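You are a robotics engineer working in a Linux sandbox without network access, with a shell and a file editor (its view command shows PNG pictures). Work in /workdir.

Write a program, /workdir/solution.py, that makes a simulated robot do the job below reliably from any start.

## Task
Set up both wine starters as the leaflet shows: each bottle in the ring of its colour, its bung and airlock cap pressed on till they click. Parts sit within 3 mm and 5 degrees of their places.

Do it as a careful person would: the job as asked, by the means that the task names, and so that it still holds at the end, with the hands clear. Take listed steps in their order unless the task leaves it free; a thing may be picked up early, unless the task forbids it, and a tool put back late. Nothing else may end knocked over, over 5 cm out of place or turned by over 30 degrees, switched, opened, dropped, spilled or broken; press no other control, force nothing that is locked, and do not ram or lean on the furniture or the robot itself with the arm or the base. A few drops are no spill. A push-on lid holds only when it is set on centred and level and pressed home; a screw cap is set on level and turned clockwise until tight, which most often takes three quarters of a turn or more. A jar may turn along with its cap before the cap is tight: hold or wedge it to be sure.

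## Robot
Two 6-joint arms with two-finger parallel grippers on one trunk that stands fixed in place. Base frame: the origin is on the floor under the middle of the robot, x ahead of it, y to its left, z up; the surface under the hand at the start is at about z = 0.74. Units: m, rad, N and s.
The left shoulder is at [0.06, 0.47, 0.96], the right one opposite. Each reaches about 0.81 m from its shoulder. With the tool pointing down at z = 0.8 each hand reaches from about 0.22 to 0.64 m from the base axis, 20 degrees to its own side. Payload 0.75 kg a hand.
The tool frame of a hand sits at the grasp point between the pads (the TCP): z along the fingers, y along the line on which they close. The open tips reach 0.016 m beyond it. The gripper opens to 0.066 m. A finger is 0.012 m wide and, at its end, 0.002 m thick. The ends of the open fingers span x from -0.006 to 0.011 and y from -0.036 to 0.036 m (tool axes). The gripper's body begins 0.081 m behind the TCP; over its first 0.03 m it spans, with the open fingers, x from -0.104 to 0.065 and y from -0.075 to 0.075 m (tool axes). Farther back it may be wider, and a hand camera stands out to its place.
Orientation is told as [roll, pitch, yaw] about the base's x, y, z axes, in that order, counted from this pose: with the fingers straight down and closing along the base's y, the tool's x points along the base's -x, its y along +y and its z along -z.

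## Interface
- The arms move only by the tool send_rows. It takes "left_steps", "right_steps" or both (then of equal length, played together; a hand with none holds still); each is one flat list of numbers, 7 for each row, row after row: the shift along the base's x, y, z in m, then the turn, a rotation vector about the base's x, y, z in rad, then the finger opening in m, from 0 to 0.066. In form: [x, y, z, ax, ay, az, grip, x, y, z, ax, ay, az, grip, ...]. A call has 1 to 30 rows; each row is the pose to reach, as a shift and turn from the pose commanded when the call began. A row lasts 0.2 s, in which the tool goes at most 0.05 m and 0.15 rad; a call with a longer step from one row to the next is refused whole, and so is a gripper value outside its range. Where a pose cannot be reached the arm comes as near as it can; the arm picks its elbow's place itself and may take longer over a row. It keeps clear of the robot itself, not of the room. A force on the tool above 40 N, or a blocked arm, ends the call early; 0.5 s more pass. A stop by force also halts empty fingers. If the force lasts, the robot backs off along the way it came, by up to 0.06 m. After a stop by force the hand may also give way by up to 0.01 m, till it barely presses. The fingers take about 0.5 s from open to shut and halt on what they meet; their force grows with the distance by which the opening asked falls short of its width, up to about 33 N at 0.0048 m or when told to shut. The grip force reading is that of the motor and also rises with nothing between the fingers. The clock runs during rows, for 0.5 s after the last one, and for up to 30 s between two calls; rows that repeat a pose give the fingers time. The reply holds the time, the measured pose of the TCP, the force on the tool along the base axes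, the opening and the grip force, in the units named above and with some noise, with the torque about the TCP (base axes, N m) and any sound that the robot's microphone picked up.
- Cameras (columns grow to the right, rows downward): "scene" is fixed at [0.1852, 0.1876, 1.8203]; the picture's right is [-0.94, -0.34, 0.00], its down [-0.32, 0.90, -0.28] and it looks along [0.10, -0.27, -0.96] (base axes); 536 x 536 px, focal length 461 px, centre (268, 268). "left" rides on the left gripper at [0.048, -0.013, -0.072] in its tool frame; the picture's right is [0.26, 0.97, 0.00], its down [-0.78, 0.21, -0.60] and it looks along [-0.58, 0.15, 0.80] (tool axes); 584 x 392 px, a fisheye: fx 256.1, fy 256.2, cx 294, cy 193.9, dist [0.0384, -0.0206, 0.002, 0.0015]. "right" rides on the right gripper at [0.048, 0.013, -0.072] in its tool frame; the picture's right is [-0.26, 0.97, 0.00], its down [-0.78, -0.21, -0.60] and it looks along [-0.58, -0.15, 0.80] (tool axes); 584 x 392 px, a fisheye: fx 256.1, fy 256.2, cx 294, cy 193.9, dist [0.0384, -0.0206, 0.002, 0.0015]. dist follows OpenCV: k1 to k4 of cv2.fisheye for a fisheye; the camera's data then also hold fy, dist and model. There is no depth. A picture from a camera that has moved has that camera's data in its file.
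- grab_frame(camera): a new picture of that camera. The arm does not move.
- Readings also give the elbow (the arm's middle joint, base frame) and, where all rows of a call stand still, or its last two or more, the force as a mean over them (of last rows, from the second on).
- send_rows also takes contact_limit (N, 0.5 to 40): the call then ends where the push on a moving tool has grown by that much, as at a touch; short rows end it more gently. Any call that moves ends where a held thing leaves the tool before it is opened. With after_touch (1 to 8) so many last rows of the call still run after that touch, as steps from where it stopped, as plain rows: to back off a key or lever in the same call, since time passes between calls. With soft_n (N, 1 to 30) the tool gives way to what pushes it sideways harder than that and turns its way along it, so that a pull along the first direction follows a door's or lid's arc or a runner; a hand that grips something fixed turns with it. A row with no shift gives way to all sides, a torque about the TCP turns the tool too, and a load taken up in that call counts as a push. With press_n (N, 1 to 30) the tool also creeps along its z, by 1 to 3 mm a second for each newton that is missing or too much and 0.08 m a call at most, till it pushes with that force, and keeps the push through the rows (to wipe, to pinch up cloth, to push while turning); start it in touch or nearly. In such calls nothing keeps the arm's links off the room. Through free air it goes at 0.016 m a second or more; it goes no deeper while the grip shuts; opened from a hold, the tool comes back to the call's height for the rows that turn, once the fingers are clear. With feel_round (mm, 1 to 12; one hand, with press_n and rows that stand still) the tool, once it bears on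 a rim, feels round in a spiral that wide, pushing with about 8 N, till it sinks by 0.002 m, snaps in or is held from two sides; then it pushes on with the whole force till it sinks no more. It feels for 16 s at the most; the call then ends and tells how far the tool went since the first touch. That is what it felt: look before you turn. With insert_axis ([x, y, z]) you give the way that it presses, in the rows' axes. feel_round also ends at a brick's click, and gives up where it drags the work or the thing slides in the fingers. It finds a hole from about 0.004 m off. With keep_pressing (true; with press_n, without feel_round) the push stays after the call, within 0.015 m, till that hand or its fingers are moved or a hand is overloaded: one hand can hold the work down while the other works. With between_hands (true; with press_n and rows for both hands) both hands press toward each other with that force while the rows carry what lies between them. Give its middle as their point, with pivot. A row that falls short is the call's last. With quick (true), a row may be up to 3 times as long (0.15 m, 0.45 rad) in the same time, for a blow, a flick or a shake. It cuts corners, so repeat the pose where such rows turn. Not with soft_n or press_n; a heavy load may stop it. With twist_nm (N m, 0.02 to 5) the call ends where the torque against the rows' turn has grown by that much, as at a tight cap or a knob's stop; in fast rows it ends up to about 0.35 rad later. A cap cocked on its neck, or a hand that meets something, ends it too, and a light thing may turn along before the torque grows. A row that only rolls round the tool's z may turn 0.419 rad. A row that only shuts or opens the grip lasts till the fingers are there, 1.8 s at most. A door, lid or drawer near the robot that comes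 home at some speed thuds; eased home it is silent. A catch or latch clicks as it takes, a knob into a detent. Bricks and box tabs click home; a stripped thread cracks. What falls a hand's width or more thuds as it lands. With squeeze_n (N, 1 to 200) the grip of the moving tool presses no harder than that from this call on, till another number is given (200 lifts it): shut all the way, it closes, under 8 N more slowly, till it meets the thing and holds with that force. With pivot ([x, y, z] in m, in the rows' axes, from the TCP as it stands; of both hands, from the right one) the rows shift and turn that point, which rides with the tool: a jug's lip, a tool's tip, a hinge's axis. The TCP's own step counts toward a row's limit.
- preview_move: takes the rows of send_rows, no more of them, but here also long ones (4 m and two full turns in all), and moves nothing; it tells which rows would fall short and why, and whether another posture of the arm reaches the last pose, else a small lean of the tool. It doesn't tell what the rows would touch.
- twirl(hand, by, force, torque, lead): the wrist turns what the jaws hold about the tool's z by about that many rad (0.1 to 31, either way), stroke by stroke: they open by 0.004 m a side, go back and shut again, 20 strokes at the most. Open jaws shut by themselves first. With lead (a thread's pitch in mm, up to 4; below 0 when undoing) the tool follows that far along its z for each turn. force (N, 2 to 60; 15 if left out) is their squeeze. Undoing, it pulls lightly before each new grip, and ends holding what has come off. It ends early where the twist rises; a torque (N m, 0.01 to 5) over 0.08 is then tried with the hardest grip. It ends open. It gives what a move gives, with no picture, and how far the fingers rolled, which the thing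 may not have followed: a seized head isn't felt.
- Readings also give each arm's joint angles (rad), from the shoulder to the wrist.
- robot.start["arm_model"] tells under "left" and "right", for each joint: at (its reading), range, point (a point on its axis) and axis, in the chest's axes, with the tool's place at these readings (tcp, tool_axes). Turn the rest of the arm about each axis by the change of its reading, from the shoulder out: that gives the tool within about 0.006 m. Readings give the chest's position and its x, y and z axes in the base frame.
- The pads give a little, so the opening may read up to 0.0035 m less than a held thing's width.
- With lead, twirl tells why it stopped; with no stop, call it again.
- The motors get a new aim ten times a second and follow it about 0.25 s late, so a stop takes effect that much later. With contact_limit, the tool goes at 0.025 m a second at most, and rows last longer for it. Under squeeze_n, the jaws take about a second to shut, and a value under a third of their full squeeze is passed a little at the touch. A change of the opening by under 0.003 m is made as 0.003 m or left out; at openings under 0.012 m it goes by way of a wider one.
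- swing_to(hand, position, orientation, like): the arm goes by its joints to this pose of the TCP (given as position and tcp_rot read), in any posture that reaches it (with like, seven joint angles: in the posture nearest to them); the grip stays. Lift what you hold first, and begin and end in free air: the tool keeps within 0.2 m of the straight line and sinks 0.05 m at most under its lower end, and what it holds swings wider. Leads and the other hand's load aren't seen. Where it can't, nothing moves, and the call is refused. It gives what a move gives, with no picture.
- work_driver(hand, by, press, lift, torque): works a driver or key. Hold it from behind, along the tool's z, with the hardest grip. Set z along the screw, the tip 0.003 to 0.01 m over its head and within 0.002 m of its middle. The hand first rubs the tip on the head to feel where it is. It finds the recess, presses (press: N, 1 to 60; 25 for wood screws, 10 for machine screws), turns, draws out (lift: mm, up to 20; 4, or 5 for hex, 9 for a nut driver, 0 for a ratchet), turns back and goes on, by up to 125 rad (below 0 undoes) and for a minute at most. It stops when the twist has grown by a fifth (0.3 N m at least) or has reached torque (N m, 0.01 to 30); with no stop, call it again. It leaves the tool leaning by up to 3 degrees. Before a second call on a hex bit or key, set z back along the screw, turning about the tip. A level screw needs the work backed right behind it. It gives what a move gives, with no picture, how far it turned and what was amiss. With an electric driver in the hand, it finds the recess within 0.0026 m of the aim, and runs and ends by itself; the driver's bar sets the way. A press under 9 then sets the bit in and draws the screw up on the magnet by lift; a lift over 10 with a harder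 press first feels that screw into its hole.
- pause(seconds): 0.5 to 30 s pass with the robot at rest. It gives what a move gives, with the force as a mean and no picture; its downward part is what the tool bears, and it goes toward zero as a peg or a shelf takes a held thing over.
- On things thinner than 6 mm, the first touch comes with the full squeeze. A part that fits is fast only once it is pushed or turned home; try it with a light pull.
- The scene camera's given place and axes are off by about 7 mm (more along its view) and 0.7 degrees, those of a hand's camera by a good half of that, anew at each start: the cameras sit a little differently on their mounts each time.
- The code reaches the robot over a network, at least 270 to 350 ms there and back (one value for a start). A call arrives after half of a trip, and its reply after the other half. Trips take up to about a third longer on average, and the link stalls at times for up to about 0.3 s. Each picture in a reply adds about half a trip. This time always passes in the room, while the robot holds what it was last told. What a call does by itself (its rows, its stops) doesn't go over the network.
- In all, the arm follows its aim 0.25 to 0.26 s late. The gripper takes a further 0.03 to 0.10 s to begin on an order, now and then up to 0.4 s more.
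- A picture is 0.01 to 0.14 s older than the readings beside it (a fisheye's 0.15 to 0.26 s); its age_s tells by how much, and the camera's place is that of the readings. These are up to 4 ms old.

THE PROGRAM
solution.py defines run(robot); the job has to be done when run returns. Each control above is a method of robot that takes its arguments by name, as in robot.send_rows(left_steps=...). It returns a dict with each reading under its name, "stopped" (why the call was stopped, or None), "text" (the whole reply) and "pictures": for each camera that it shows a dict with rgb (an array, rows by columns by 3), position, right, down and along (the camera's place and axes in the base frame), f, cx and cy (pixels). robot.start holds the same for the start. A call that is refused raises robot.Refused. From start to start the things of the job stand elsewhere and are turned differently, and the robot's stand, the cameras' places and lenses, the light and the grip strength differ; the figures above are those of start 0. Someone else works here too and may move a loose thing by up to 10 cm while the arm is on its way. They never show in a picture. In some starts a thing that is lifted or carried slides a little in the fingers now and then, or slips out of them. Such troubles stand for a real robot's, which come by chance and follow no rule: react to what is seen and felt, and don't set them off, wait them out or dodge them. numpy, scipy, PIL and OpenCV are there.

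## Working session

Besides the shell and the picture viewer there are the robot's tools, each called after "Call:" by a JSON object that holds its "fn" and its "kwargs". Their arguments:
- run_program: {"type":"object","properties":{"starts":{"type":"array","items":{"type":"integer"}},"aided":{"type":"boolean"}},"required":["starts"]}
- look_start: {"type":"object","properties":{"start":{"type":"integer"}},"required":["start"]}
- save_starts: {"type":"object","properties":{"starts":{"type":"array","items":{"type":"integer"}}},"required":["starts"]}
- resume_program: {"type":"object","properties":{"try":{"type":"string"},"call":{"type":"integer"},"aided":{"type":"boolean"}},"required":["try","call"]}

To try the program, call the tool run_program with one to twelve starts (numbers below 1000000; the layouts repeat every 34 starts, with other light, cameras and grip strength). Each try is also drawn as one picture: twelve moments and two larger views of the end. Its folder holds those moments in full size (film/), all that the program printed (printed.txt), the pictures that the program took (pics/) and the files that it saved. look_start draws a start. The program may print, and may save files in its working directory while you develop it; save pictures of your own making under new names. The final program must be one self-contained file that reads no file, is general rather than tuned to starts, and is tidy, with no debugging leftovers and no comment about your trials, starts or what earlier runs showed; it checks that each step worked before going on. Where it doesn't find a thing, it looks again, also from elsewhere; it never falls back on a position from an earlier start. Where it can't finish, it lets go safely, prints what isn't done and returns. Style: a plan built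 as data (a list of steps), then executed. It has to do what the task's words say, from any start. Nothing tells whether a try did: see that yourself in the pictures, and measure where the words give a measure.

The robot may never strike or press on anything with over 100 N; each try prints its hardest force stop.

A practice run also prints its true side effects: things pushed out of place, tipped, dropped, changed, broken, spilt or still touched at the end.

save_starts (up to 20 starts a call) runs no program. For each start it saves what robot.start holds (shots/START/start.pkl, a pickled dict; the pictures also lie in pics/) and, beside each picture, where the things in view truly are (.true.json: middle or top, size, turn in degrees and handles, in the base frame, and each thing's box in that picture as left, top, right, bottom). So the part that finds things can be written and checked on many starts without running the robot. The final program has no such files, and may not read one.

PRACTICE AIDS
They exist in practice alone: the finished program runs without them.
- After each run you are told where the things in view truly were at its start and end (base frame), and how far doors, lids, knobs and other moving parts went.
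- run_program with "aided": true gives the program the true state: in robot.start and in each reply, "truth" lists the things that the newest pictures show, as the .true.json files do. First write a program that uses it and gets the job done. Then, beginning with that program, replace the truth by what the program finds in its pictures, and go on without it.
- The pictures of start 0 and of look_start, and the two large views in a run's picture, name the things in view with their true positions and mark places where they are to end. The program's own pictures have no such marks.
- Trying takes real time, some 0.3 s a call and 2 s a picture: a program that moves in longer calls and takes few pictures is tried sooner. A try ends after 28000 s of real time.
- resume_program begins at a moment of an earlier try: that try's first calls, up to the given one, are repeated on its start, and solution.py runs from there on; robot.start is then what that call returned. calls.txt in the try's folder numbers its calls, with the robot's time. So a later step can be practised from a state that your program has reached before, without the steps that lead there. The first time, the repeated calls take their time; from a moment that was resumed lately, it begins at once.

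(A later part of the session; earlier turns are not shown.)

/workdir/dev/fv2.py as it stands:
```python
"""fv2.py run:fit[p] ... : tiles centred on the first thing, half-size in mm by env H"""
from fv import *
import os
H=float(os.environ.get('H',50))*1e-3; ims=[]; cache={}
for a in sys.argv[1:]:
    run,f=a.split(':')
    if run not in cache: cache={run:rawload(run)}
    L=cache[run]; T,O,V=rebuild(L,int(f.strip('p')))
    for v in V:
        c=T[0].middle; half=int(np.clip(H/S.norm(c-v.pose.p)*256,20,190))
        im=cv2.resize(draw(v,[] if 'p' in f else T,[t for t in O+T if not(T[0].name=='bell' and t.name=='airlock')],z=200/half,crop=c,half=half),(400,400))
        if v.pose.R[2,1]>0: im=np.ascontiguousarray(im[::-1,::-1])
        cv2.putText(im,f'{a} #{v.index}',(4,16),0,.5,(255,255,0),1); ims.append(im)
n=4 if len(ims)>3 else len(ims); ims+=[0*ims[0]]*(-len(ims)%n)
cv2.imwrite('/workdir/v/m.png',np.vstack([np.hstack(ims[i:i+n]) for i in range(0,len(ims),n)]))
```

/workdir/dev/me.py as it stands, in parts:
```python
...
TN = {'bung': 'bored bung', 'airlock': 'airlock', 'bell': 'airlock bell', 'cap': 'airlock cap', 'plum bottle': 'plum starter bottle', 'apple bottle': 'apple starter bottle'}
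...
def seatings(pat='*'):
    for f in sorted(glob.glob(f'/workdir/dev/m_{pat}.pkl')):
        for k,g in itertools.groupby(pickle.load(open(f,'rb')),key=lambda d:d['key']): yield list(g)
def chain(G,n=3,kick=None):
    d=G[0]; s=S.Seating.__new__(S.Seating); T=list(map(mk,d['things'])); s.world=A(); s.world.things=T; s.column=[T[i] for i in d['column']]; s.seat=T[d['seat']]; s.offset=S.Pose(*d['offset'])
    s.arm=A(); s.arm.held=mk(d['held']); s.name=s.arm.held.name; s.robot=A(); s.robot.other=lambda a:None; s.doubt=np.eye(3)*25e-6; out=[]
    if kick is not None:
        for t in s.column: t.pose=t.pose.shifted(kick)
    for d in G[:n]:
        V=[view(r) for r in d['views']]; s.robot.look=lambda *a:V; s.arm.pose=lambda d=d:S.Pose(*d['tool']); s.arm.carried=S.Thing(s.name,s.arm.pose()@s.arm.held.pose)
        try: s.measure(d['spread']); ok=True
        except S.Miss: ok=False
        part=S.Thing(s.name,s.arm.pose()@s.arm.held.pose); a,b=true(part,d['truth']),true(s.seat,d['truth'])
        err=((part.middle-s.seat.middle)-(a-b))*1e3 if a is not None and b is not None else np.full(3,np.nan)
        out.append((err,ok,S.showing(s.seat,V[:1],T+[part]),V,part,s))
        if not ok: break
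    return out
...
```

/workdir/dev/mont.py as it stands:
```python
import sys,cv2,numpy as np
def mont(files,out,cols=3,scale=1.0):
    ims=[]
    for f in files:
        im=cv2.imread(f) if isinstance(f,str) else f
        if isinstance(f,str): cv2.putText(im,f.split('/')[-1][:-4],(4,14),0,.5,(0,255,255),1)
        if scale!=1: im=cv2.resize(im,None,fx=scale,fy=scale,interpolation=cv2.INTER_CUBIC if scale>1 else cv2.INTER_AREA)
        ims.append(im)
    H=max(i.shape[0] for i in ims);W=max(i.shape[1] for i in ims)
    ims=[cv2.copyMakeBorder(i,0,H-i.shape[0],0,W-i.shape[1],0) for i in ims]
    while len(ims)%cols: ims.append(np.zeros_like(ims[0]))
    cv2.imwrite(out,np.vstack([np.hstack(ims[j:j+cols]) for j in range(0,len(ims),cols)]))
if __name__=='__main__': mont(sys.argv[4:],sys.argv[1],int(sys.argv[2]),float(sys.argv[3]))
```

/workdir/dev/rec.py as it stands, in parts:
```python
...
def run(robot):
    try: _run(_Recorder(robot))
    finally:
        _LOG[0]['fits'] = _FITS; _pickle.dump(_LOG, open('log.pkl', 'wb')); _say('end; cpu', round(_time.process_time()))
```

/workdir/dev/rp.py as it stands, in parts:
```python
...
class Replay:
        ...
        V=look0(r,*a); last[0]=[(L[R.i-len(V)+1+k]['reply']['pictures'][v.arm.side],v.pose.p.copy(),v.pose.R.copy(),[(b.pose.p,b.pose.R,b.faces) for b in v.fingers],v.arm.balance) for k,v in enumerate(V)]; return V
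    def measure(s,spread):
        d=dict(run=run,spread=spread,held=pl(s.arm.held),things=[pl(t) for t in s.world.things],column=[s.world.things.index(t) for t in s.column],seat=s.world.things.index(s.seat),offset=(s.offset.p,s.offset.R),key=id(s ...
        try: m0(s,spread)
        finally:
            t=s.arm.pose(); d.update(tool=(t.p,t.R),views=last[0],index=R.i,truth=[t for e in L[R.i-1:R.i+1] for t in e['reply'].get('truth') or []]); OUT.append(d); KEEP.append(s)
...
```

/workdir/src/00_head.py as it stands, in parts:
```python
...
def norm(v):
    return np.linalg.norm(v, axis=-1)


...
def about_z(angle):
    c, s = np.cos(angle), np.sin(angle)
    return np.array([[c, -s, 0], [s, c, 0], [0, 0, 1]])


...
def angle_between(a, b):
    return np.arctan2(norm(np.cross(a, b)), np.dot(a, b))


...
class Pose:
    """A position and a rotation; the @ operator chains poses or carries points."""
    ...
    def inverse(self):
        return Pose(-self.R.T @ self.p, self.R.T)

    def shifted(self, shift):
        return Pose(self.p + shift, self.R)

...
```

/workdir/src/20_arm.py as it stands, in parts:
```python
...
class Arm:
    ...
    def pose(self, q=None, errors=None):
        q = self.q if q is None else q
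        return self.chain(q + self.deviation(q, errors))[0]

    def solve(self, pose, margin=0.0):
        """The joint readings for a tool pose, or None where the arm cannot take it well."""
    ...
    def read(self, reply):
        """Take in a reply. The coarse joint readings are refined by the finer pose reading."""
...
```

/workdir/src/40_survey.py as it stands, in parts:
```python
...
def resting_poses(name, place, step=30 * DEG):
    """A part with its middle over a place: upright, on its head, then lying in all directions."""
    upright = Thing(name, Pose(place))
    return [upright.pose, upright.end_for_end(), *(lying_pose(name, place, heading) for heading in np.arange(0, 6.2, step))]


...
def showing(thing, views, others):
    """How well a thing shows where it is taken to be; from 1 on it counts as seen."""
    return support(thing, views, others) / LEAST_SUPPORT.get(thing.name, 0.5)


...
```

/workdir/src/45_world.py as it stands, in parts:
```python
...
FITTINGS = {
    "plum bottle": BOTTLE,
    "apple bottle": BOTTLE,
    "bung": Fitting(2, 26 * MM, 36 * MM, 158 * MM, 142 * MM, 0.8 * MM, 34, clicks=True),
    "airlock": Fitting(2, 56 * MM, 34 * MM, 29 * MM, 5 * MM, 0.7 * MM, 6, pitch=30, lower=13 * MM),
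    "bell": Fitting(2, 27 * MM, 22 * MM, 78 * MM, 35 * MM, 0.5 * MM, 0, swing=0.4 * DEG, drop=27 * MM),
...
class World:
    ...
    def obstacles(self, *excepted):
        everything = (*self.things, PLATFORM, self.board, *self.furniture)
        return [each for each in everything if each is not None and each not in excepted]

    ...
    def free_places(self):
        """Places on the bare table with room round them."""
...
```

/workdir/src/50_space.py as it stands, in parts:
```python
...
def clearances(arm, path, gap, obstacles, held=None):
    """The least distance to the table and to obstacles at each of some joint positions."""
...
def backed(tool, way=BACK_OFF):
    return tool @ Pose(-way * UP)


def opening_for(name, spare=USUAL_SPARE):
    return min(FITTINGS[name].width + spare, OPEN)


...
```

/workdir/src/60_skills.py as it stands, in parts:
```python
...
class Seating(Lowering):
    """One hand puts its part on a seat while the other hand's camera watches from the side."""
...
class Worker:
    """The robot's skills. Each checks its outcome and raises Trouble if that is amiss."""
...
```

```bash
cd /workdir && cat src/10_shapes.py src/40_survey.py
```

```text
# ---------------------------------------------------------------- shapes

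@dataclass(frozen=True)
class Drum:
    """A cylinder round a thing's axis, in millimetres. Its form says which edges show: the
    outline of a solid, the near side of a sleeve, both circles of a face, and none of glass."""
    bottom: float
    top: float
    radius: float
    colour: str = ""
    form: str = "solid"
    bore: float = 0.0


def bottle_shape(wine, band):
    return (Drum(5, 95, 30.1, wine), Drum(130, 147, 19.1, band, "sleeve"),
            Drum(156.5, 156.5, 19.9, "white", "face", 14.7), Drum(0, 105, 34, form="glass"),
            Drum(105, 120, 28, form="glass"), Drum(120, 156, 20.5, form="glass"))


SHAPES = {
    "purple ring": (Drum(0, 18, 43.4, "purple", bore=36),),
    "yellow ring": (Drum(0, 18, 43.4, "yellow", bore=36),),
    "plum bottle": bottle_shape("plum", "purple"),
    "apple bottle": bottle_shape("apple", "yellow"),
    "bung": (Drum(0, 2, 12.2, "red"), Drum(2, 16, 13.6, "red"), Drum(16, 29, 18.8, "red"),
             Drum(29, 29, 5, "dark", "face")),
    "airlock": (Drum(0, 23, 3.8, "pale"), Drum(23, 78, 17.2, "pale", bore=14.9),
                Drum(46.8, 48.3, 17.3, "dark", "sleeve"), Drum(27, 61, 5, "dark", "sleeve"),
                Drum(77, 77, 18.1, "white", "face", 14.9)),
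    "bell": (Drum(0.8, 29.1, 11, "pale"),),
    "cap": (Drum(0, 12, 21.5, "red"),),
}


@dataclass(eq=False)
class Thing:
    """A round thing; its pose is that of the middle of its foot, with z along its axis."""
    name: str
    pose: Pose

    @property
    def drums(self):
        return SHAPES[self.name]

    @property
    def height(self):
        return max(drum.top for drum in self.drums) * MM

    @property
    def radius(self):
        return max(drum.radius for drum in self.drums) * MM

    @property
    def middle(self):
        return self.pose @ [0, 0, self.height / 2]

    @property
    def lies(self):
        return abs(self.pose.axis[2]) < 0.85

    def end_for_end(self):
        return self.pose @ Pose(self.height * UP, about_y(np.pi))

    @property
    def surface(self):
        """Points on its surface, in its own frame."""
        return MM * np.array([(drum.radius * np.cos(angle), drum.radius * np.sin(angle), height)
                              for drum in self.drums if drum.form in ("solid", "glass")
                              for height in np.linspace(drum.bottom, drum.top, int((drum.top - drum.bottom) / 30) + 2)
                              for angle in np.arange(0, 360, 40) * DEG])

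    def distance(self, points):
        """How far points are from its surface."""
        local = self.pose.inverse() @ points / MM
        radius, height = norm(local[..., :2]), local[..., 2]
        gaps = [(radius - drum.radius, np.maximum(drum.bottom - height, height - drum.top))
                for drum in self.drums]
        return MM * np.min([np.where((a > 0) & (b > 0), np.hypot(a, b), np.maximum(a, b))
                            for a, b in gaps], axis=0)

    def pierced(self, points, eye, behind=False):
        """Whether it stands between points and the eye or, if that is asked too, behind them."""
        start = self.pose.inverse() @ points / MM
        way = self.pose.inverse() @ eye / MM - start + 1e-9
        closest = -(start * way)[:, :2].sum(1) / (way * way)[:, :2].sum(1)
        hit = np.zeros(len(points), bool)
        for drum in self.drums:
            if drum.form != "face" and not (drum.form == "glass" and behind):
                ends = (np.array([[drum.bottom], [drum.top]]) - start[:, 2]) / way[:, 2]
                first, last = np.maximum(ends.min(0), -9 if behind else 0), np.minimum(ends.max(0), 1)
                at = np.array([np.clip(closest, first, last), first, last])
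                radii = norm(start[:, :2] + at[..., None] * way[:, :2])
                hit |= (first < last) & (radii[0] < drum.radius) & (radii[1:].max(0) > drum.bore)
        return hit

    def lines(self, view):
        """Its edges in a view as (colour, points, directions along them, directions outward)."""
        eye = self.pose.inverse() @ view.pose.p / MM
        spacing = max(norm(view.pose.p - self.middle) / MM * 3 / view.focal[0], 1.0)
        for drum in self.drums:
            for points, along, outward in drum_edges(drum, eye, spacing):
                points, keep = self.pose @ (points * MM), slice(None)
                along, outward = along @ self.pose.R.T, outward @ self.pose.R.T
                if drum.form == "solid":
                    keep = ~self.pierced(points + 0.04 * MM * outward, view.pose.p, behind=True)
                yield drum.colour, points[keep], along[keep], outward[keep]


def drum_edges(drum, eye, spacing):
    """The circles and flanks of a drum that may show from the eye, in the drum's own frame."""
    if drum.form == "glass" or (drum.form == "face" and eye[2] < drum.top + 0.15 * norm(eye[:2])):
        return
    ends = [(drum.top, 1)] + [(drum.bottom, -1)] * (drum.form != "face")
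    for (height, end), (radius, side) in itertools.product(ends, [(drum.radius, 1), (drum.bore, -1)]):
        if radius:
            angles = np.linspace(0, 2 * np.pi, int(max(2 * np.pi * radius / spacing, 12)), False)
            out = np.column_stack([np.cos(angles), np.sin(angles), 0 * angles])
            if drum.form == "sleeve":
                out = out[out @ eye > radius + 0.15 * norm(eye[:2])]
            outward = side * out * (drum.form != "sleeve") + end * UP * (drum.form != "face")
            yield radius * out + height * UP, np.cross(UP, out), outward
    heights = np.arange(drum.bottom + spacing / 2, drum.top - spacing / 4, spacing)
    if len(heights) > 1 and norm(eye[:2]) > 1.05 * drum.radius:
        for side in (-1, 1):
            out = about_z(bearing(eye) + side * np.arccos(drum.radius / norm(eye[:2])))[:, 0]
            ones = np.ones((len(heights), 1))
            yield drum.radius * out + heights[:, None] * UP, ones * UP, ones * out


@dataclass(eq=False)
class Block:
    """A convex obstacle, given by the planes of its faces (outward normal, distance)."""
    pose: Pose
    faces: np.ndarray

    def distance(self, points):
        return ((self.pose.inverse() @ points) @ self.faces[:, :3].T - self.faces[:, 3]).max(-1)

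    def pierced(self, points, eye):
        start = (self.pose.inverse() @ points) @ self.faces[:, :3].T - self.faces[:, 3]
        rate = (self.pose.inverse() @ eye) @ self.faces[:, :3].T - self.faces[:, 3] - start + 1e-12
        crossing = -start / rate
        return np.where(rate < 0, crossing, 0).max(1).clip(0) < np.where(rate > 0, crossing, 1).min(1).clip(None, 1)


def box_faces(length, width, height):
    return np.column_stack([np.vstack([np.eye(3), -np.eye(3)]),
                            [length / 2, width / 2, height, length / 2, width / 2, 0]])


def finger_blocks(tool, gap):
    """The two fingers of a hand as wedges, a little larger than they are."""
    return [Block(tool, np.array([[0, 0, 1, 17.5 * MM], [0, 0, -1, 0.11], [0, -side, 0, -gap / 2 + 0.7 * MM],
                                  [0, side, 0.45, gap / 2 + 11 * MM], [1, 0, 0.27, 13.5 * MM],
                                  [-1, 0, 0.38, 9 * MM]]))
            for side in (-1, 1)]


@dataclass(eq=False)
class Fingers:
    """The edges of a hand's fingers that its own camera sees against the background."""
    pose: Pose
    # From, to and outward in the tool frame, with y counted from the pad; millimetres.
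    EDGES = (((9.0, 3.5, 13.2), (14.14, 14.17, -12), (2, 1, 1), 12),
             ((5.55, 0.03, 16), (0.4, 0.01, 16), (0, -1, 1), 6),
             ((-2.19, 0.24, 13.54), (-15.96, 4.03, -25), (-2, -1, 0), 14))

    def lines(self, view):
        for (start, end, outward, count), side in itertools.product(self.EDGES, (-1, 1)):
            mirror = np.array([1, side, 1])
            points = (np.linspace(start, end, count) * MM + [0, view.gap / 2, 0]) * mirror
            along, outward = (np.tile(self.pose.R @ (v * mirror), (count, 1))
                              for v in (unit(np.subtract(end, start)), unit(outward)))
            yield "dark", self.pose @ points, along, outward


# ---------------------------------------------------------------- calibration

def balance_colours(arm, views):
    """Set the camera's gains so that the table has its usual colour."""
    spots = grid(np.arange(0.24, 0.62, 0.01), np.arange(-0.45, 0.45, 0.01), [TABLE])
    colours = np.vstack([sample(view.rgb, view.project(spots)[None])[0][view.sees(spots)] for view in views])
    tint = colours[:, 2] / (colours[:, 0] + 0.01)
    arm.balance = TABLE_COLOUR / np.median(colours[tint > np.median(tint)], axis=0)


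def calibrate_mount(arm, views):
    """Find how the camera sits on the hand from where it sees the fingers."""
    fingers = Fingers(Pose(np.zeros(3)))
    for view in views:
        view.pose, view.fingers = arm.mount, []
    motions = freedom([4 * MM, 4 * MM, 5.5 * MM], [0.3 * DEG] * 3, arm.mount.p, arm.mount.R)
    move([fingers], search([fingers], motions[:, :3], views))
    fit([([fingers], motions)], views)
    share = support(fingers, views)
    arm.mount = fingers.pose.inverse() @ arm.mount
    for view in views:
        view.place()
    if share < 0.6:
        raise Trouble(f"the {arm.side} camera does not show its fingers")


def calibrate_arms(arms, views, sightings):
    """Fit the arms' errors and the things' places on the table to sightings, which are triples
    of a view, a thing and the direction to its middle in the camera's axes."""
    things = list(dict.fromkeys(thing for _, thing, _ in sightings))
    view_of, thing_of = np.array([(views.index(view), things.index(thing)) for view, thing, _ in sightings]).T
    directions = np.array([sighting[2] for sighting in sightings])
    middles = np.array([thing.middle for thing in things])

    def unpack(values):
        errors = ERRORS_USUAL + ERRORS_SPREAD * values[:18].reshape(2, 9)
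        return dict(zip(arms, errors)), np.pad(values[18:].reshape(-1, 2), [(0, 0), (0, 1)]) * 0.03

    def misses(values, outlier):
        errors, shifts = unpack(values)
        cameras = [view.arm.pose(view.q, errors[view.arm]) @ view.arm.mount for view in views]
        places, axes = np.array([c.p for c in cameras])[view_of], np.array([c.R for c in cameras])[view_of]
        miss = unit((middles + shifts)[thing_of] - places) - np.einsum("nij,nj->ni", axes, directions)
        miss /= (1 + (norm(miss)[:, None] / outlier) ** 2) ** 0.4
        return np.r_[miss.ravel() / (0.25 * DEG), values]

    values = np.r_[np.ravel([(arm.errors - ERRORS_USUAL) / ERRORS_SPREAD for arm in arms]), np.zeros(2 * len(things))]
    for outlier in (3 * DEG, 0.6 * DEG):
        values = least_squares(misses, values, args=(outlier,), ftol=1e-4).x
    errors, shifts = unpack(values)
    for arm in arms:
        arm.errors = errors[arm]
    for thing, shift in zip(things, shifts):
        thing.pose = thing.pose.shifted(shift)
    for view in views:
        view.place()
    return things


def sighting(view, thing, middle):
    return view, thing, unit(view.pose.inverse() @ middle)


# ---------------------------------------------------------------- finding things

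CELL = 3 * MM
MAP_X, MAP_Y = np.arange(0.14, 0.9, CELL), np.arange(-0.62, 0.66, CELL)
# Red less green and green less blue, as shares of the brightness, and the brightness; their spreads.
# The brightness of pale parts is counted against their surroundings, so that shade does not hide them.
LOOKS = {
    "table": ((-0.16, -0.16, 0.36), (0.08, 0.08, 0.17)),
    "purple": ((0.28, -0.42, 0.3), (0.15, 0.22, 0.3)),
    "yellow": ((0.24, 0.75, 0.47), (0.15, 0.25, 0.35)),
    "plum bottle": ((0.15, -0.06, 0.3), (0.11, 0.12, 0.25)),
    "apple bottle": ((0.23, 0.44, 0.45), (0.12, 0.17, 0.3)),
    "bung": ((0.73, 0.18, 0.35), (0.2, 0.12, 0.3)),
    "cap": ((1.17, 0.06, 0.3), (0.28, 0.14, 0.3)),
    "airlock": ((-0.13, -0.07, 1.8), (0.09, 0.09, 0.5)),
    "bell": ((-0.03, -0.02, 1.8), (0.09, 0.1, 0.5)),
    "paper": ((0, 0.01, 0.78), (0.08, 0.1, 0.35)),
    "block": ((0.16, 0.2, 0.5), (0.07, 0.08, 0.2)),
}
BANDS = {"plum bottle": "purple", "apple bottle": "yellow"}
SHOWS_AT = {"bung": [0.02], "cap": [0.009], "bell": [0.016], "airlock": [0.05, 0.018]}  # heights over the table
# How a part lies on its side: its tilt in degrees and the height of its middle in millimetres.
LYING = {"plum bottle": (92, 31), "apple bottle": (92, 31), "bung": (68, 17), "airlock": (90, 18),
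         "bell": (90, 11), "cap": (90, 21.5)}
LEAST_SUPPORT = {"plum bottle": 0.35, "apple bottle": 0.35, "airlock": 0.39, "bell": 0.56}
CERTAIN = 1.4  # a thing that shows so well needs no further search
LEAFLET_WIDTH, LEAFLET_DEPTH, LEAFLET_HEIGHT = 0.42, 0.193, 0.265


def likeness(rgb, look):
    """How much colours resemble a look, from 0 to 1."""
    red, green, blue = np.moveaxis(rgb, -1, 0)
    light = (red + green + blue) / 3
    features = [(red - green) / (light + 0.04), (green - blue) / (light + 0.04), light]
    if look in ("airlock", "bell"):
        around = cv2.medianBlur(np.uint8(light.clip(0.1, 1) * 255), 35) / 255
        features[2] = np.minimum(light / around, LOOKS[look][0][2])
    distance = sum(((value - usual) / spread) ** 2 for value, usual, spread in zip(features, *LOOKS[look]))
    return 1 / (1 + distance ** 3)


class TableMap:
    """Level layers above the table that tell in what share of the views a place has some look."""

    def __init__(self, views):
        self.views, self.layers = views, {}
        pixels = grid(np.arange(0, 392, 4), np.arange(0, 584, 4))[:, ::-1]
        self.clear = [view.sees(view.pose.p + 0.3 * view.rays(pixels)).reshape(98, 146).astype(np.float32)
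                      for view in views]

    def singly(self, look, height):
        """For each view, the layer's likeness to a look, and where the view shows the layer."""
        if height not in self.layers:
            spots = grid(MAP_X, MAP_Y, [TABLE + height]).reshape(len(MAP_X), len(MAP_Y), 3).astype(np.float32)
            pixels = [view.project(spots) for view in self.views]
            self.layers = {height: [(view.colours(at), (sample(clear, at / 4) > 0.9) & view.covers(at))
                                    for view, clear, at in zip(self.views, self.clear, pixels)]}
        return [(likeness(colours, look) * shown, shown) for colours, shown in self.layers[height]]

    def layer(self, look, height):
        total, count = np.sum(self.singly(look, height), axis=0)
        return total / (count + 0.7)


def averaged(layer, inside, reach):
    """The mean of a layer over a region round each place; inside tells which offsets it holds."""
    offsets = np.arange(-round(reach / CELL), round(reach / CELL) + 1) * CELL
    kernel = inside(*np.meshgrid(offsets, offsets, indexing="ij")).astype(np.float32)
    return cv2.filter2D(layer, -1, kernel / kernel.sum(), borderType=cv2.BORDER_CONSTANT)


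def over_disc(layer, outer, inner=0.0):
    return averaged(layer, lambda x, y: (np.hypot(x, y) <= outer) & (np.hypot(x, y) >= inner), outer)


def over_strip(layer, heading, ahead, aside):
    """The mean over offsets that lie in one range ahead and in another to either side."""
    def inside(x, y):
        forward, across = x * np.cos(heading) + y * np.sin(heading), np.abs(y * np.cos(heading) - x * np.sin(heading))
        return (forward >= ahead[0]) & (forward <= ahead[1]) & (across >= aside[0]) & (across <= aside[1])
    return averaged(layer, inside, np.hypot(np.abs(ahead).max(), aside[1]))


def summits(score, least, count=1):
    """The best places of a map, on the table."""
    rows, columns = np.nonzero((score == ndimage.maximum_filter(score, 9)) & (score > least))
    order = np.argsort(-score[rows, columns])[:count]
    return [np.array([MAP_X[row], MAP_Y[column], TABLE]) for row, column in zip(rows[order], columns[order])]


def ring_score(layer):
    return over_disc(layer, 0.044, 0.036) - over_disc(layer, 0.027) - over_disc(layer, 0.062, 0.053)


def best_turned(score, headings, least):
    """The pose on the table where a score, which is a map for each heading, is highest."""
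    heading = max(headings, key=lambda heading: score(heading).max())
    return [Pose(place, about_z(heading)) for place in summits(score(heading), least)]


def find_furniture(table):
    """The leaflet, by the foot of its face, and the drilled block."""
    bare, paper, wood = table.layer("table", 0), table.layer("paper", 0), table.layer("block", 0.026)
    half, slope = LEAFLET_WIDTH / 2, unit([LEAFLET_HEIGHT, 0, LEAFLET_DEPTH / 2])
    tent = np.array([[-slope[0], 0, slope[2], 0], [*slope, LEAFLET_DEPTH * slope[0]],
                     [0, 1, 0, half], [0, -1, 0, half], [0, 0, 1, LEAFLET_HEIGHT]])

    def leaflet_score(heading):
        face = over_strip(paper, heading, (0.003, 0.02), (0, half))
        before = over_strip(bare, heading, (-0.02, -0.003), (0, half))
        beside = over_strip(paper, heading, (0, 0.02), (half + 0.005, half + 0.04))
        return face * before * (1 - beside) ** 2

    def block_score(heading):
        return over_strip(wood, heading, (-0.028, 0.028), (0, 0.06))

    leaflets = best_turned(leaflet_score, np.arange(-76, 77, 2) * DEG, 0.2)
    blocks = best_turned(block_score, np.arange(0, 180, 6) * DEG, 0.3)
    return [Block(pose, tent) for pose in leaflets] + [Block(pose, box_faces(0.056, 0.12, 0.028)) for pose in blocks]


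def candidates(name, table):
    """Where a thing of that name may be, the likeliest first: each a list of poses over one place."""
    if name.endswith("ring"):
        places = summits(ring_score(table.layer(name.split()[0], 0.027)), 0.15, 2)
        return [[Pose(place)] for place in places]
    if name in BANDS:
        score = over_disc(table.layer(name, 0.06), 0.024) * over_disc(table.layer(BANDS[name], 0.138), 0.02)
        wine, band = table.layer(name, 0.04), table.layer(BANDS[name], 0.04)

        def lying_score(heading):
            return over_strip(wine, heading, (-0.068, 0.012), (0, 0.022)) * over_strip(band, heading, (0.052, 0.068), (0, 0.016))

        return ([[Pose(place)] for place in summits(score, 0.02, 3)]
                + [[lying_pose(name, pose.p, bearing(pose.R[:, 0]))]
                   for pose in best_turned(lying_score, np.arange(0, 360, 10) * DEG, 0.02)])
    radius, places = Thing(name, None).radius, []
    on_bare = 0.3 + over_disc(table.layer("table", 0), 0.04, 0.025)
    for layer in (table.layer(name, height) for height in SHOWS_AT[name]):
        score = over_disc(layer, 0.8 * radius) - over_disc(layer, 2.2 * radius, 1.6 * radius)
        places += summits(score * on_bare, 0.1, 6)
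    return [resting_poses(name, place) for place in places]


def lying_pose(name, place, heading):
    tilt, height = LYING[name]
    axes = about_z(heading) @ about_y(tilt * DEG)
    return Pose(place + height * MM * UP - Thing(name, None).height / 2 * axes[:, 2], axes)


def resting_poses(name, place, step=30 * DEG):
    """A part with its middle over a place: upright, on its head, then lying in all directions."""
    upright = Thing(name, Pose(place))
    return [upright.pose, upright.end_for_end(), *(lying_pose(name, place, heading) for heading in np.arange(0, 6.2, step))]


def on_table(thing, spread):
    """The freedom of a thing that rests on the table."""
    if not thing.lies:
        return freedom([spread, spread, 1 * MM], [0.7 * DEG, 0.7 * DEG, 0], thing.pose.p)
    return freedom([spread, spread, spread / 2], [0, 6 * DEG, 12 * DEG], thing.middle, about_z(bearing(thing.pose.axis)))


def nearest_views(place, views, hiding=(), count=5):
    views = [view for view in views if view.sees(place[None] + 0.02 * UP, hiding)[0]]
    return sorted(views, key=lambda view: norm(view.pose.p - place))[:count]


def showing(thing, views, others):
    """How well a thing shows where it is taken to be; from 1 on it counts as seen."""
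    return support(thing, views, others) / LEAST_SUPPORT.get(thing.name, 0.5)


def locate(thing, motions, views, others):
    """Fit a thing to the views and tell how well it shows in them."""
    move([thing], search([thing], motions, views, others))
    fit([([thing], motions)], views, others)
    return showing(thing, views, others)


def identify(name, poses, freedom_of, views, others):
    """How well a thing of that name shows near one of some poses, and the thing as it fits best."""
    best = -1, None
    for pose in poses:
        thing = Thing(name, pose)
        shown = locate(thing, freedom_of(thing), views, others)
        if shown > best[0] + 0.1:
            best = shown, thing
        if shown > CERTAIN:
            break
    return best


def calibrate(arms, views):
    """Calibrate both arms and cameras: roughly by the rings, then by the red parts as well."""
    for arm in arms:
        own = [view for view in views if view.arm is arm]
        balance_colours(arm, own)
        calibrate_mount(arm, own)
    table, sightings = TableMap(views), []
    for colour in BANDS.values():
        found = [(view, place) for view, (layer, _) in zip(views, table.singly(colour, 0.027))
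                 for place in summits(ring_score(layer), 0.42)]
        if len(found) < 3:
            raise Trouble(f"the {colour} ring is not to be seen")
        middle = np.median([place for _, place in found], axis=0)
        ring = Thing(colour + " ring", Pose(middle + (BOARD_TOP - TABLE) * UP))
        sightings += [sighting(view, ring, place + 0.025 * UP) for view, place in found]
    marks = calibrate_arms(arms, views, sightings)
    table, sightings = TableMap(views), []
    marks += [Thing(name, poses[0]) for name in ("bung", "cap") for poses in candidates(name, table)[:2]]
    for view, mark in itertools.product(views, marks):
        copy = replace(mark)
        if view.sees(mark.middle[None])[0] and locate(copy, freedom([4 * MM, 4 * MM, 0]), [view], ()) > CERTAIN:
            sightings.append(sighting(view, mark, copy.middle))
    if len(sightings) < 16:
        raise Trouble("too little is to be seen to calibrate the arms")
    calibrate_arms(arms, views, sightings)
```

```bash
cd /workdir/dev && cat > st.py <<'E'
"""state(srcdir, run, index): replay a recorded run up to a call and save the worker's state"""
import sys,pickle,glob,numpy as np,cv2,types
def load(src):
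    S=types.ModuleType('S'); sys.modules['S']=S
    for f in sorted(glob.glob(f'/workdir/{src}/*.py')): exec(compile(open(f).read(),f,'exec'),S.__dict__)
    return S
class End(BaseException): pass
class Replay:
    class Refused(Exception): pass
    def __init__(s,L,stop): s.L=L; s.i=0; s.start=L[0]['reply']; s.stop=stop
    def __getattr__(s,name):
        def call(**kw):
            s.i+=1
            if s.i>=min(len(s.L),s.stop): raise End()
            e=s.L[s.i]
            if e['name']!=name: print('diverged',s.i,name,e['name']); raise End()
            if 'refused' in e: raise s.Refused(e['refused'])
            r=dict(e['reply'])
            if r.get('pictures'): r['pictures']={c:dict(p,rgb=cv2.imdecode(p['rgb'],1)) for c,p in r['pictures'].items()}
            return r
        return call
if __name__=='__main__':
    S=load(sys.argv[1]); run=sys.argv[2]; stop=int(sys.argv[3])
    L=pickle.load(open(glob.glob(f'/workdir/runs/{run}/log.pkl')[0],'rb')); R=Replay(L,stop); S.TRIES=6; W=[]
    i0=S.Worker.__init__
    def init(w,c): i0(w,c); W.append(w)
    S.Worker.__init__=init
    try: S.run(R)
    except End: pass
    w=W[0]
    for a in w.arms: a.robot=None
    pickle.dump((w.arms,w.world),open(f'/workdir/dev/st_{run}_{stop}.pkl','wb')); print('saved',R.i)
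E
time python3 st.py src 033_start46 519; ls ../runs/033_start46/film | head -20
```

```text
Trouble with the apple bottle at the yellow ring: the left arm was stopped in row 12 (left hand): the held thing left the tool; the commanded pose is now the measured one
Trouble with the airlock at the yellow ring: the airlock cannot be seated as it is held
Trouble with the airlock at the yellow ring: there is no place for the airlock
saved 519
00_0s.png
01_36s.png
02_74s.png
03_121s.png
04_173s.png
05_245s.png
06_309s.png
07_430s.png
08_593s.png
09_731s.png
10_859s.png
11_966s.png
real	0m29.493s
user	0m30.196s
sys	0m0.379s
```

```bash
cd /workdir/dev && H=60 python3 fv2.py 033_start46:71 033_start46:71p 033_start46:73 033_start46:73p
```

```text
(no output)
```

View /workdir/v/m.png

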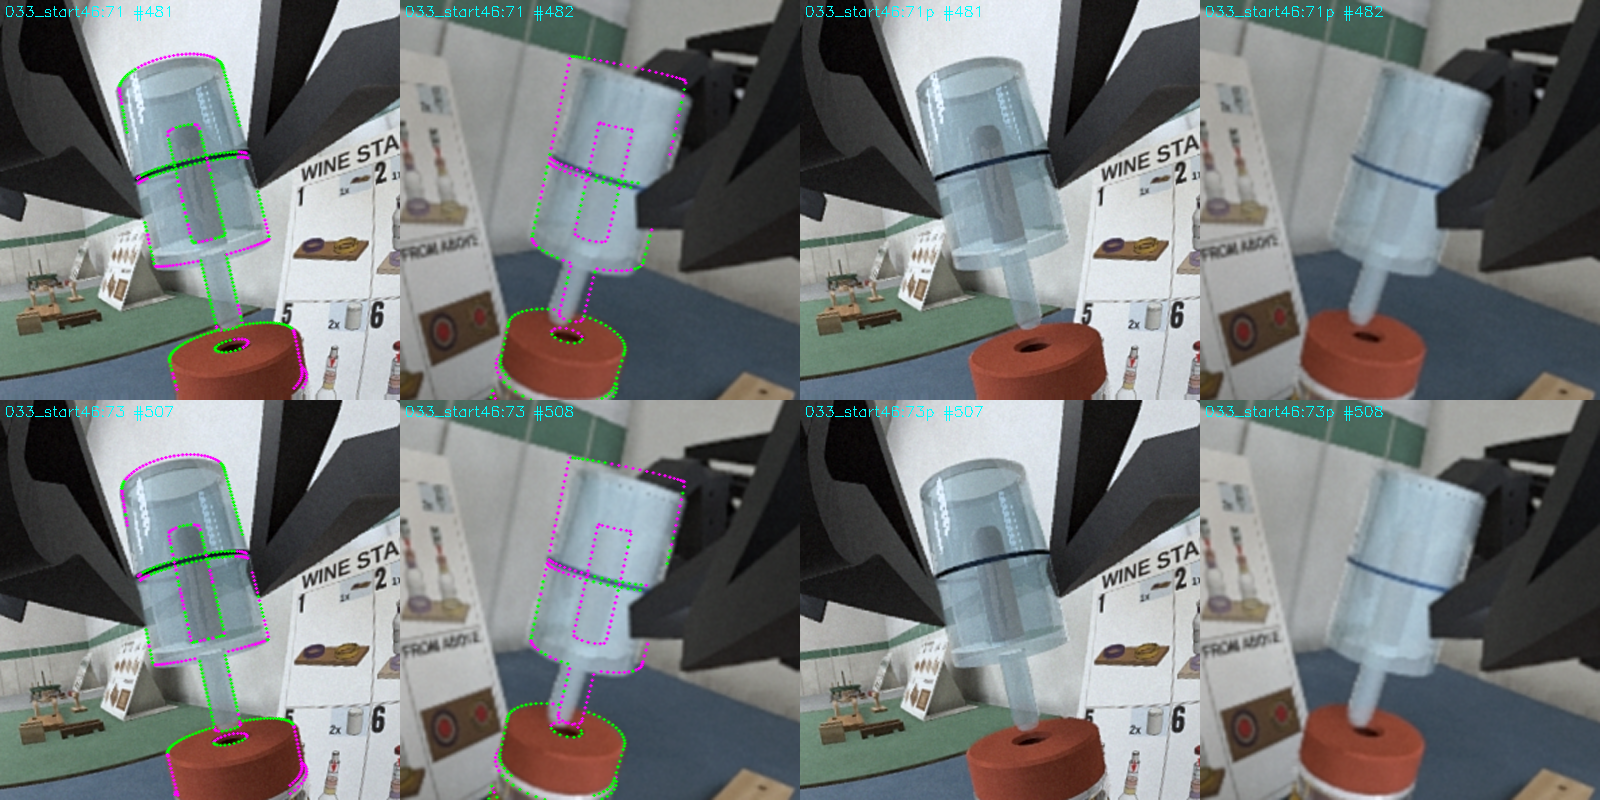

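View /workdir/runs/033_start46/film/11_966s.png

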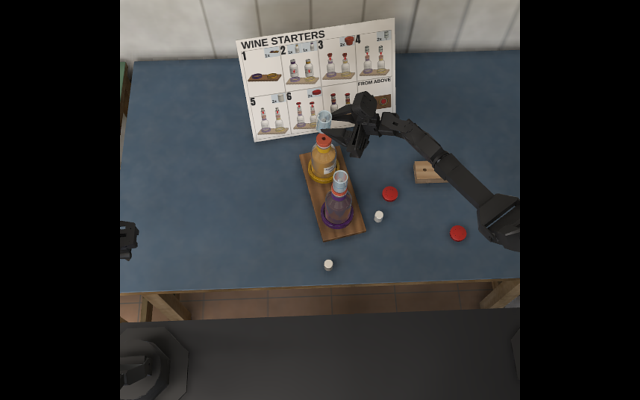

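```bash
cd /workdir/dev && ls m_*.pkl | wc -l; ls m_*.pkl | tr '\n' ' '; cat > t1.py <<'E'
from st import *
S=load('src'); np.set_printoptions(precision=3,suppress=True)
arms,world=pickle.load(open('st_033_start46_519.pkl','rb')); arm=arms[1]
print('held',arm.held.pose.p,'pitch',np.degrees(S.angle_between(-S.UP,arm.held.pose.axis)), arm.held.pose.axis)
places=world.free_places(); print(len(places))
g=arm.held.pose.inverse()
part=arm.carried
places=sorted(places,key=lambda p:S.norm(p-part.pose.p)); print(np.array(places[:20]))
for place in places[:3]:
  for k,t in enumerate(S.resting_poses('airlock',place)[:8]):
    n=0;ok=0;cl=[]
    for spin in np.arange(0,360,10)*S.DEG:
        tool=t@S.Pose(np.zeros(3),S.about_z(spin))@g
        if tool.R[2,2]<-.35 and abs(tool.R[2,1])<.5:
            n+=1
            path=[arm.solve(e,.06) for e in (tool,tool.shifted(S.LIFT*S.UP),S.backed(tool),S.backed(tool,S.BACK_OFF/2))]
            if all(q is not None for q in path): cl.append(S.clearances(arm,path,S.opening_for('airlock'),world.obstacles()).min()*1e3)
    print(k,n,np.array(cl))
E
python3 t1.py
```

```text
16
m_024_start11.pkl m_024_start12.pkl m_024_start13.pkl m_024_start3.pkl m_024_start4.pkl m_024_start6.pkl m_024_start7.pkl m_024_start9.pkl m_027_start15.pkl m_027_start17.pkl m_027_start18.pkl m_027_start20.pkl m_027_start21.pkl m_027_start23.pkl m_027_start25.pkl m_027_start32.pkl held [0.043 0.002 0.024] pitch 74.58109045619251 [-0.964 -0.03  -0.266]
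256
[[0.56 0.16 0.74]
 [0.5  0.13 0.74]
 [0.53 0.16 0.74]
 [0.56 0.19 0.74]
 [0.5  0.16 0.74]
 [0.47 0.13 0.74]
 [0.53 0.19 0.74]
 [0.47 0.16 0.74]
 [0.5  0.19 0.74]
 [0.44 0.13 0.74]
 [0.56 0.22 0.74]
 [0.53 0.22 0.74]
 [0.47 0.19 0.74]
 [0.44 0.16 0.74]
 [0.5  0.22 0.74]
 [0.41 0.13 0.74]
 [0.56 0.25 0.74]
 [0.44 0.19 0.74]
 [0.53 0.25 0.74]
 [0.41 0.16 0.74]]
0 0 []
1 0 []
2 6 []
3 6 []
4 6 []
5 6 []
6 6 []
7 6 []
0 0 []
1 0 []
2 6 []
3 6 []
4 6 []
5 6 []
6 6 []
7 6 []
0 0 []
1 0 []
2 6 []
3 6 []
4 6 []
5 6 []
6 6 []
7 6 []
```

```bash
cd /workdir/dev && python3 - <<'E'
s=open('rp.py').read()
s=s.replace("def measure(s,spread):","def measure(s,spread,*a):").replace("d=dict(run=run,spread=spread,","d=dict(run=run,spread=spread,more=a,").replace("try: m0(s,spread)","try: m0(s,spread,*a)")
open('rp.py','w').write(s)
s=open('me.py').read()
s=s.replace("s.measure(d['spread'])","s.measure(d['spread'],*d.get('more',()))").replace("s.name=s.arm.held.name;","s.name=s.arm.held.name; s.fitting=S.FITTINGS[s.name];")
open('me.py','w').write(s)
E
(python3 rp.py src_bak6 033_start43 033_start45 033_start46 033_start49 > /tmp/a.txt 2>&1 &  python3 rp.py src_bak6 033_start51 033_start54 033_start55 033_start56 > /tmp/b.txt 2>&1; wait); cat /tmp/a.txt /tmp/b.txt | cut -c1-150; cat lab.py | head -40
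```

```text
Both wine starters are set up.
033_start43 34 626 627
Both wine starters are set up.
033_start45 32 635 636
Trouble with the apple bottle at the yellow ring: the left arm was stopped in row 12 (left hand): the held thing left the tool; the commanded pose is 
Trouble with the airlock at the yellow ring: the airlock cannot be seated as it is held
Trouble with the airlock at the yellow ring: there is no place for the airlock
Trouble with the airlock at the yellow ring: there is no place for the airlock
Trouble with the airlock at the yellow ring: there is no place for the airlock
Trouble with the airlock at the yellow ring: there is no place for the airlock
Trouble with the airlock at the yellow ring: there is no place for the airlock
Trouble in clearing the hands: there is no place for the airlock
Trouble in clearing the hands: there is no place for the airlock
Trouble in clearing the hands: there is no place for the airlock
Not done: airlock at the yellow ring; bell at the purple ring; bell at the yellow ring; cap at the purple ring; cap at the yellow ring
033_start46 20 532 533
Both wine starters are set up.
033_start49 32 654 655
Both wine starters are set up.
033_start51 32 657 658
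Both wine starters are set up.
033_start54 32 626 627
Both wine starters are set up.
033_start55 36 686 687
Trouble with the bell at the purple ring: the bell is not where it was
Both wine starters are set up.
033_start56 32 680 681
"""offline access to recorded runs"""
import sys,pickle,glob,numpy as np,cv2,time
sys.path.insert(0,'/workdir/dev')
from mont import mont
np.set_printoptions(precision=2,suppress=True,linewidth=200)
import types
S=types.ModuleType('S'); sys.modules['S']=S
for f in sorted(glob.glob('/workdir/src/*.py')): exec(compile(open(f).read(),f,'exec'),S.__dict__)
def load(run):
    L=pickle.load(open(glob.glob(f'/workdir/runs/{run}/log.pkl')[0],'rb'))
    for e in L[1:]:
        for p in (e.get('reply',{}).get('pictures') or {}).values(): p['rgb']=cv2.imdecode(p['rgb'],1)
    return L
class Fake:
    class Refused(Exception): pass
    def __init__(s,L): s.start=L[0]['reply']
def views(run):
    L=load(run); robot=S.Robot(Fake(L)); V=[]; truth={}
    for i,e in enumerate(L):
        r=e.get('reply') or {}
        if 'left_position' in r: robot.take_in(r)
        for t in r.get('truth') or []:
            if not any(u['name']==t['name'] and np.linalg.norm(np.subtract(u['centre'],t['centre']))<.01 for u in truth.values()): truth[len(truth)]=t
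        if e['name']=='grab_frame' and e['kw']['camera'] in('left','right'):
            c=e['kw']['camera']; a=robot.arms[c=='right']; v=S.View(r['pictures'][c],a); v.index=i; v.truth=r.get('truth'); v.raw=r['pictures'][c]['rgb']; V.append(v)
    return robot,V,list(truth.values()),L
def bgr(v): return np.ascontiguousarray(v.raw[:,:,::-1])
SURVEYS=['012_start25','012_start3']+[f'013_start{i}' for i in(0,6,7,8,20,23,29,31)]
def draw(v,things,others=(),z=3,crop=None,half=60,gain=1.):
    """overlay of outlines; crop around a 3-D point"""
    im=np.clip(v.raw[:,:,::-1]*v.arm.balance[::-1]*gain,0,255).astype(np.uint8); o=np.zeros(2)
    if crop is not None:
        c=v.project(np.array(crop,float)); o=np.round(c-half); im=cv2.getRectSubPix(im,(2*half,2*half),tuple(map(float,o+half-.5)))
    im=cv2.resize(im,None,fx=z,fy=z,interpolation=cv2.INTER_CUBIC)
    for t in things:
        O=S.Outline(t,v,others)
        if not len(O): continue
        w,g=O.edges(1.5)
        for p,a,b in zip(O.pixels,w,g):
            cv2.circle(im,tuple(np.round(((p-o+.5)*z-.5)*16).astype(int)),int(16*max(1,z/3)),(0,255,0) if b>.3 and abs(a)<1.1 else (255,0,255),-1,cv2.LINE_AA,4)
```

```bash
cd /workdir/dev && cat > me2.py <<'E'
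"""me2.py pattern tag [names]: per-seating errors of Seating.measure, saved for comparison"""
from me import *
pat,tag=sys.argv[1:3]; names=sys.argv[3] if len(sys.argv)>3 else 'airlock bung cap bell bottle'; R={}
for G in seatings(pat):
    name=G[0]['held'][0].split()[-1]
    if name not in names: continue
    d=G[0]; pitch=round(np.degrees(np.arccos(-d['held'][2][2,2]))); o=chain(G); err,ok,_,V,part,s=o[-1]; d=G[len(o)-1]
    c=[t for t in d['truth'] if t['name']==TN[part.name] and S.norm(np.array(t['centre'])-part.middle)<.035]
    dt=np.degrees(S.angle_between(part.pose.axis,S.UP))-c[0]['tilt'] if c else np.nan
    O=s.world.things+[part]
    R[G[0]['run'],G[0]['index']]=(name,pitch,np.hypot(*err[:2]),err[2],dt,ok,S.showing(part,V[:1],O),S.showing(part,V[1:],O))
pickle.dump(R,open(f'/tmp/me_{tag}_{pat.strip("*")}.pkl','wb'))
E
cat > me3.py <<'E'
import sys,pickle,glob,numpy as np
np.set_printoptions(precision=2,suppress=True,linewidth=200)
D=[{k:v for f in glob.glob(f'/tmp/me_{t}_*.pkl') for k,v in pickle.load(open(f,'rb')).items()} for t in sys.argv[1:]]
K=[k for k in D[0] if all(k in d for d in D)]
for n in 'bottle bung airlock bell cap'.split():
    for t,d in zip(sys.argv[1:],D):
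        A=np.array([d[k][2:] for k in K if d[k][0]==n],float)
        if len(A): print(n,t,len(A),'xy mean %.2f max %.1f | z rms %.2f | tilt rms %.2f | poor %d | own %.2f side %.2f min %.2f'%(np.nanmean(A[:,0]),np.nanmax(A[:,0]),np.sqrt(np.nanmean(A[:,1]**2)),np.sqrt(np.nanmean(A[:,2]**2)),(A[:,3]==0).sum(),A[:,4].mean(),A[:,5].mean(),A[:,5].min()))
for k in sorted(K):
    if any(d[k][2]>1.9 or abs(d[k][4])>2.5 or not d[k][5] or d[k][7]<.8 for d in D): print(k,D[0][k][:2],*[np.array(d[k][2:],float) for d in D])
E
time (python3 me2.py '033*' old & python3 me2.py '02*' old; wait); python3 me3.py old
```

```text
bottle old 48 xy mean 1.44 max 4.0 | z rms 1.79 | tilt rms 0.62 | poor 0 | own 1.60 side 1.78 min 1.31
bung old 48 xy mean 0.83 max 1.6 | z rms 1.00 | tilt rms 0.78 | poor 0 | own 1.33 side 1.68 min 1.28
airlock old 51 xy mean 1.17 max 2.5 | z rms 1.52 | tilt rms 1.86 | poor 0 | own 1.44 side 1.41 min 0.61
bell old 46 xy mean 0.79 max 2.3 | z rms 0.67 | tilt rms 1.94 | poor 1 | own 1.00 side 1.26 min 0.28
cap old 45 xy mean 0.78 max 1.7 | z rms 0.77 | tilt rms 0.87 | poor 0 | own 1.85 side 1.80 min 0.71
('024_start12', 298) ('airlock', 38) [ 0.84  0.45 -2.81  1.    1.7   1.03]
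('024_start12', 503) ('bell', 58) [ 2.   -2.92  2.17  1.    1.42  1.6 ]
('024_start13', 299) ('airlock', 46) [ 1.27  3.41 -3.72  1.    1.5   0.61]
('024_start3', 80) ('bottle', 64) [ 2.1  -1.64 -0.14  1.    1.83  1.33]
('024_start3', 127) ('bottle', 28) [1.9  0.11 0.33 1.   1.6  2.57]
('024_start3', 291) ('airlock', 38) [ 2.06  0.49 -0.64  1.    1.11  1.08]
('024_start3', 345) ('airlock', 36) [2.01 1.45 0.98 1.   1.01 1.14]
('024_start3', 401) ('bell', 34) [ 0.39 -0.05 -1.73  1.    1.42  0.76]
('024_start4', 131) ('bottle', 44) [ 2.65 -1.55  0.37  1.    2.07  1.76]
('024_start4', 295) ('airlock', 57) [ 1.53  0.28 -5.57  1.    1.4   1.23]
('024_start4', 570) ('cap', 55) [ 1.09 -2.17  0.02  1.    1.56  0.71]
('024_start6', 433) ('bell', 42) [ 0.46  0.07 -3.33  1.    1.46  0.96]
('024_start7', 81) ('bottle', 36) [ 3.99 -3.07  0.47  1.    1.28  1.64]
('024_start7', 302) ('airlock', 45) [ 0.65  0.58 -3.11  1.    1.68  1.07]
('024_start9', 79) ('bottle', 54) [ 2.4  -1.37 -0.25  1.    1.6   1.41]
('027_start15', 453) ('bell', 42) [ 1.35 -0.27 -2.61  1.    1.3   0.77]
('027_start15', 509) ('bell', 42) [ 0.51 -0.28 -2.82  1.    0.94  1.36]
('027_start17', 136) ('bottle', 54) [ 2.56 -1.8  -1.13  1.    2.08  1.54]
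('027_start17', 464) ('bell', 61) [ 1.45 -0.25 -3.78  1.    1.19  1.4 ]
('027_start18', 684) ('airlock', 56) [ 0.81  2.51 -2.97  1.    1.75  1.24]
('027_start20', 303) ('airlock', 45) [ 0.6   1.36 -3.2   1.    1.79  0.98]
('027_start20', 472) ('bell', 60) [ 0.75 -0.74 -3.14  1.    1.12  1.18]
('027_start21', 80) ('bottle', 35) [ 2.35 -2.22  0.6   1.    1.56  1.41]
('027_start23', 357) ('airlock', 56) [ 1.9   3.5  -4.45  1.    1.48  0.81]
('027_start23', 764) ('bell', 41) [ 0.94  0.65 -3.11  1.    1.09  1.65]
('027_start25', 187) ('bung', 48) [ 0.54  1.16 -3.48  1.    1.55  1.67]
('027_start25', 331) ('airlock', 27) [2.52 2.81 0.45 1.   1.38 1.36]
('027_start25', 390) ('airlock', 58) [ 0.63  1.83 -3.04  1.    1.41  1.12]
('033_start43', 82) ('bottle', 55) [ 2.15 -1.69  0.01  1.    1.53  1.41]
('033_start43', 306) ('airlock', 47) [ 0.11  2.02 -2.54  1.    1.78  0.7 ]
('033_start43', 482) ('bell', 35) [2.31 1.96 0.34 0.   1.64 0.28]
('033_start46', 474) ('airlock', 70) [ 1.43  1.99 -4.5   1.    1.53  0.67]
('033_start51', 136) ('bottle', 54) [ 3.34 -2.05 -0.5   1.    1.69  1.88]
('033_start51', 310) ('airlock', 26) [2.09 1.93 0.65 1.   1.36 1.65]
('033_start51', 369) ('airlock', 37) [ 1.92  2.04 -0.04  1.    1.4   1.51]
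('033_start51', 496) ('bell', 61) [ 1.25 -0.69 -4.2   1.    1.54  1.59]
('033_start54', 485) ('bell', 47) [ 0.68  0.94 -7.34  1.    1.24  0.64]
('033_start56', 82) ('bottle', 35) [ 3.74 -2.4  -0.15  1.    1.36  1.67]
('033_start56', 303) ('airlock', 26) [2.06 1.23 0.35 1.   1.49 1.85]
real	1m44.391s
user	2m31.736s
sys	0m2.997s
```

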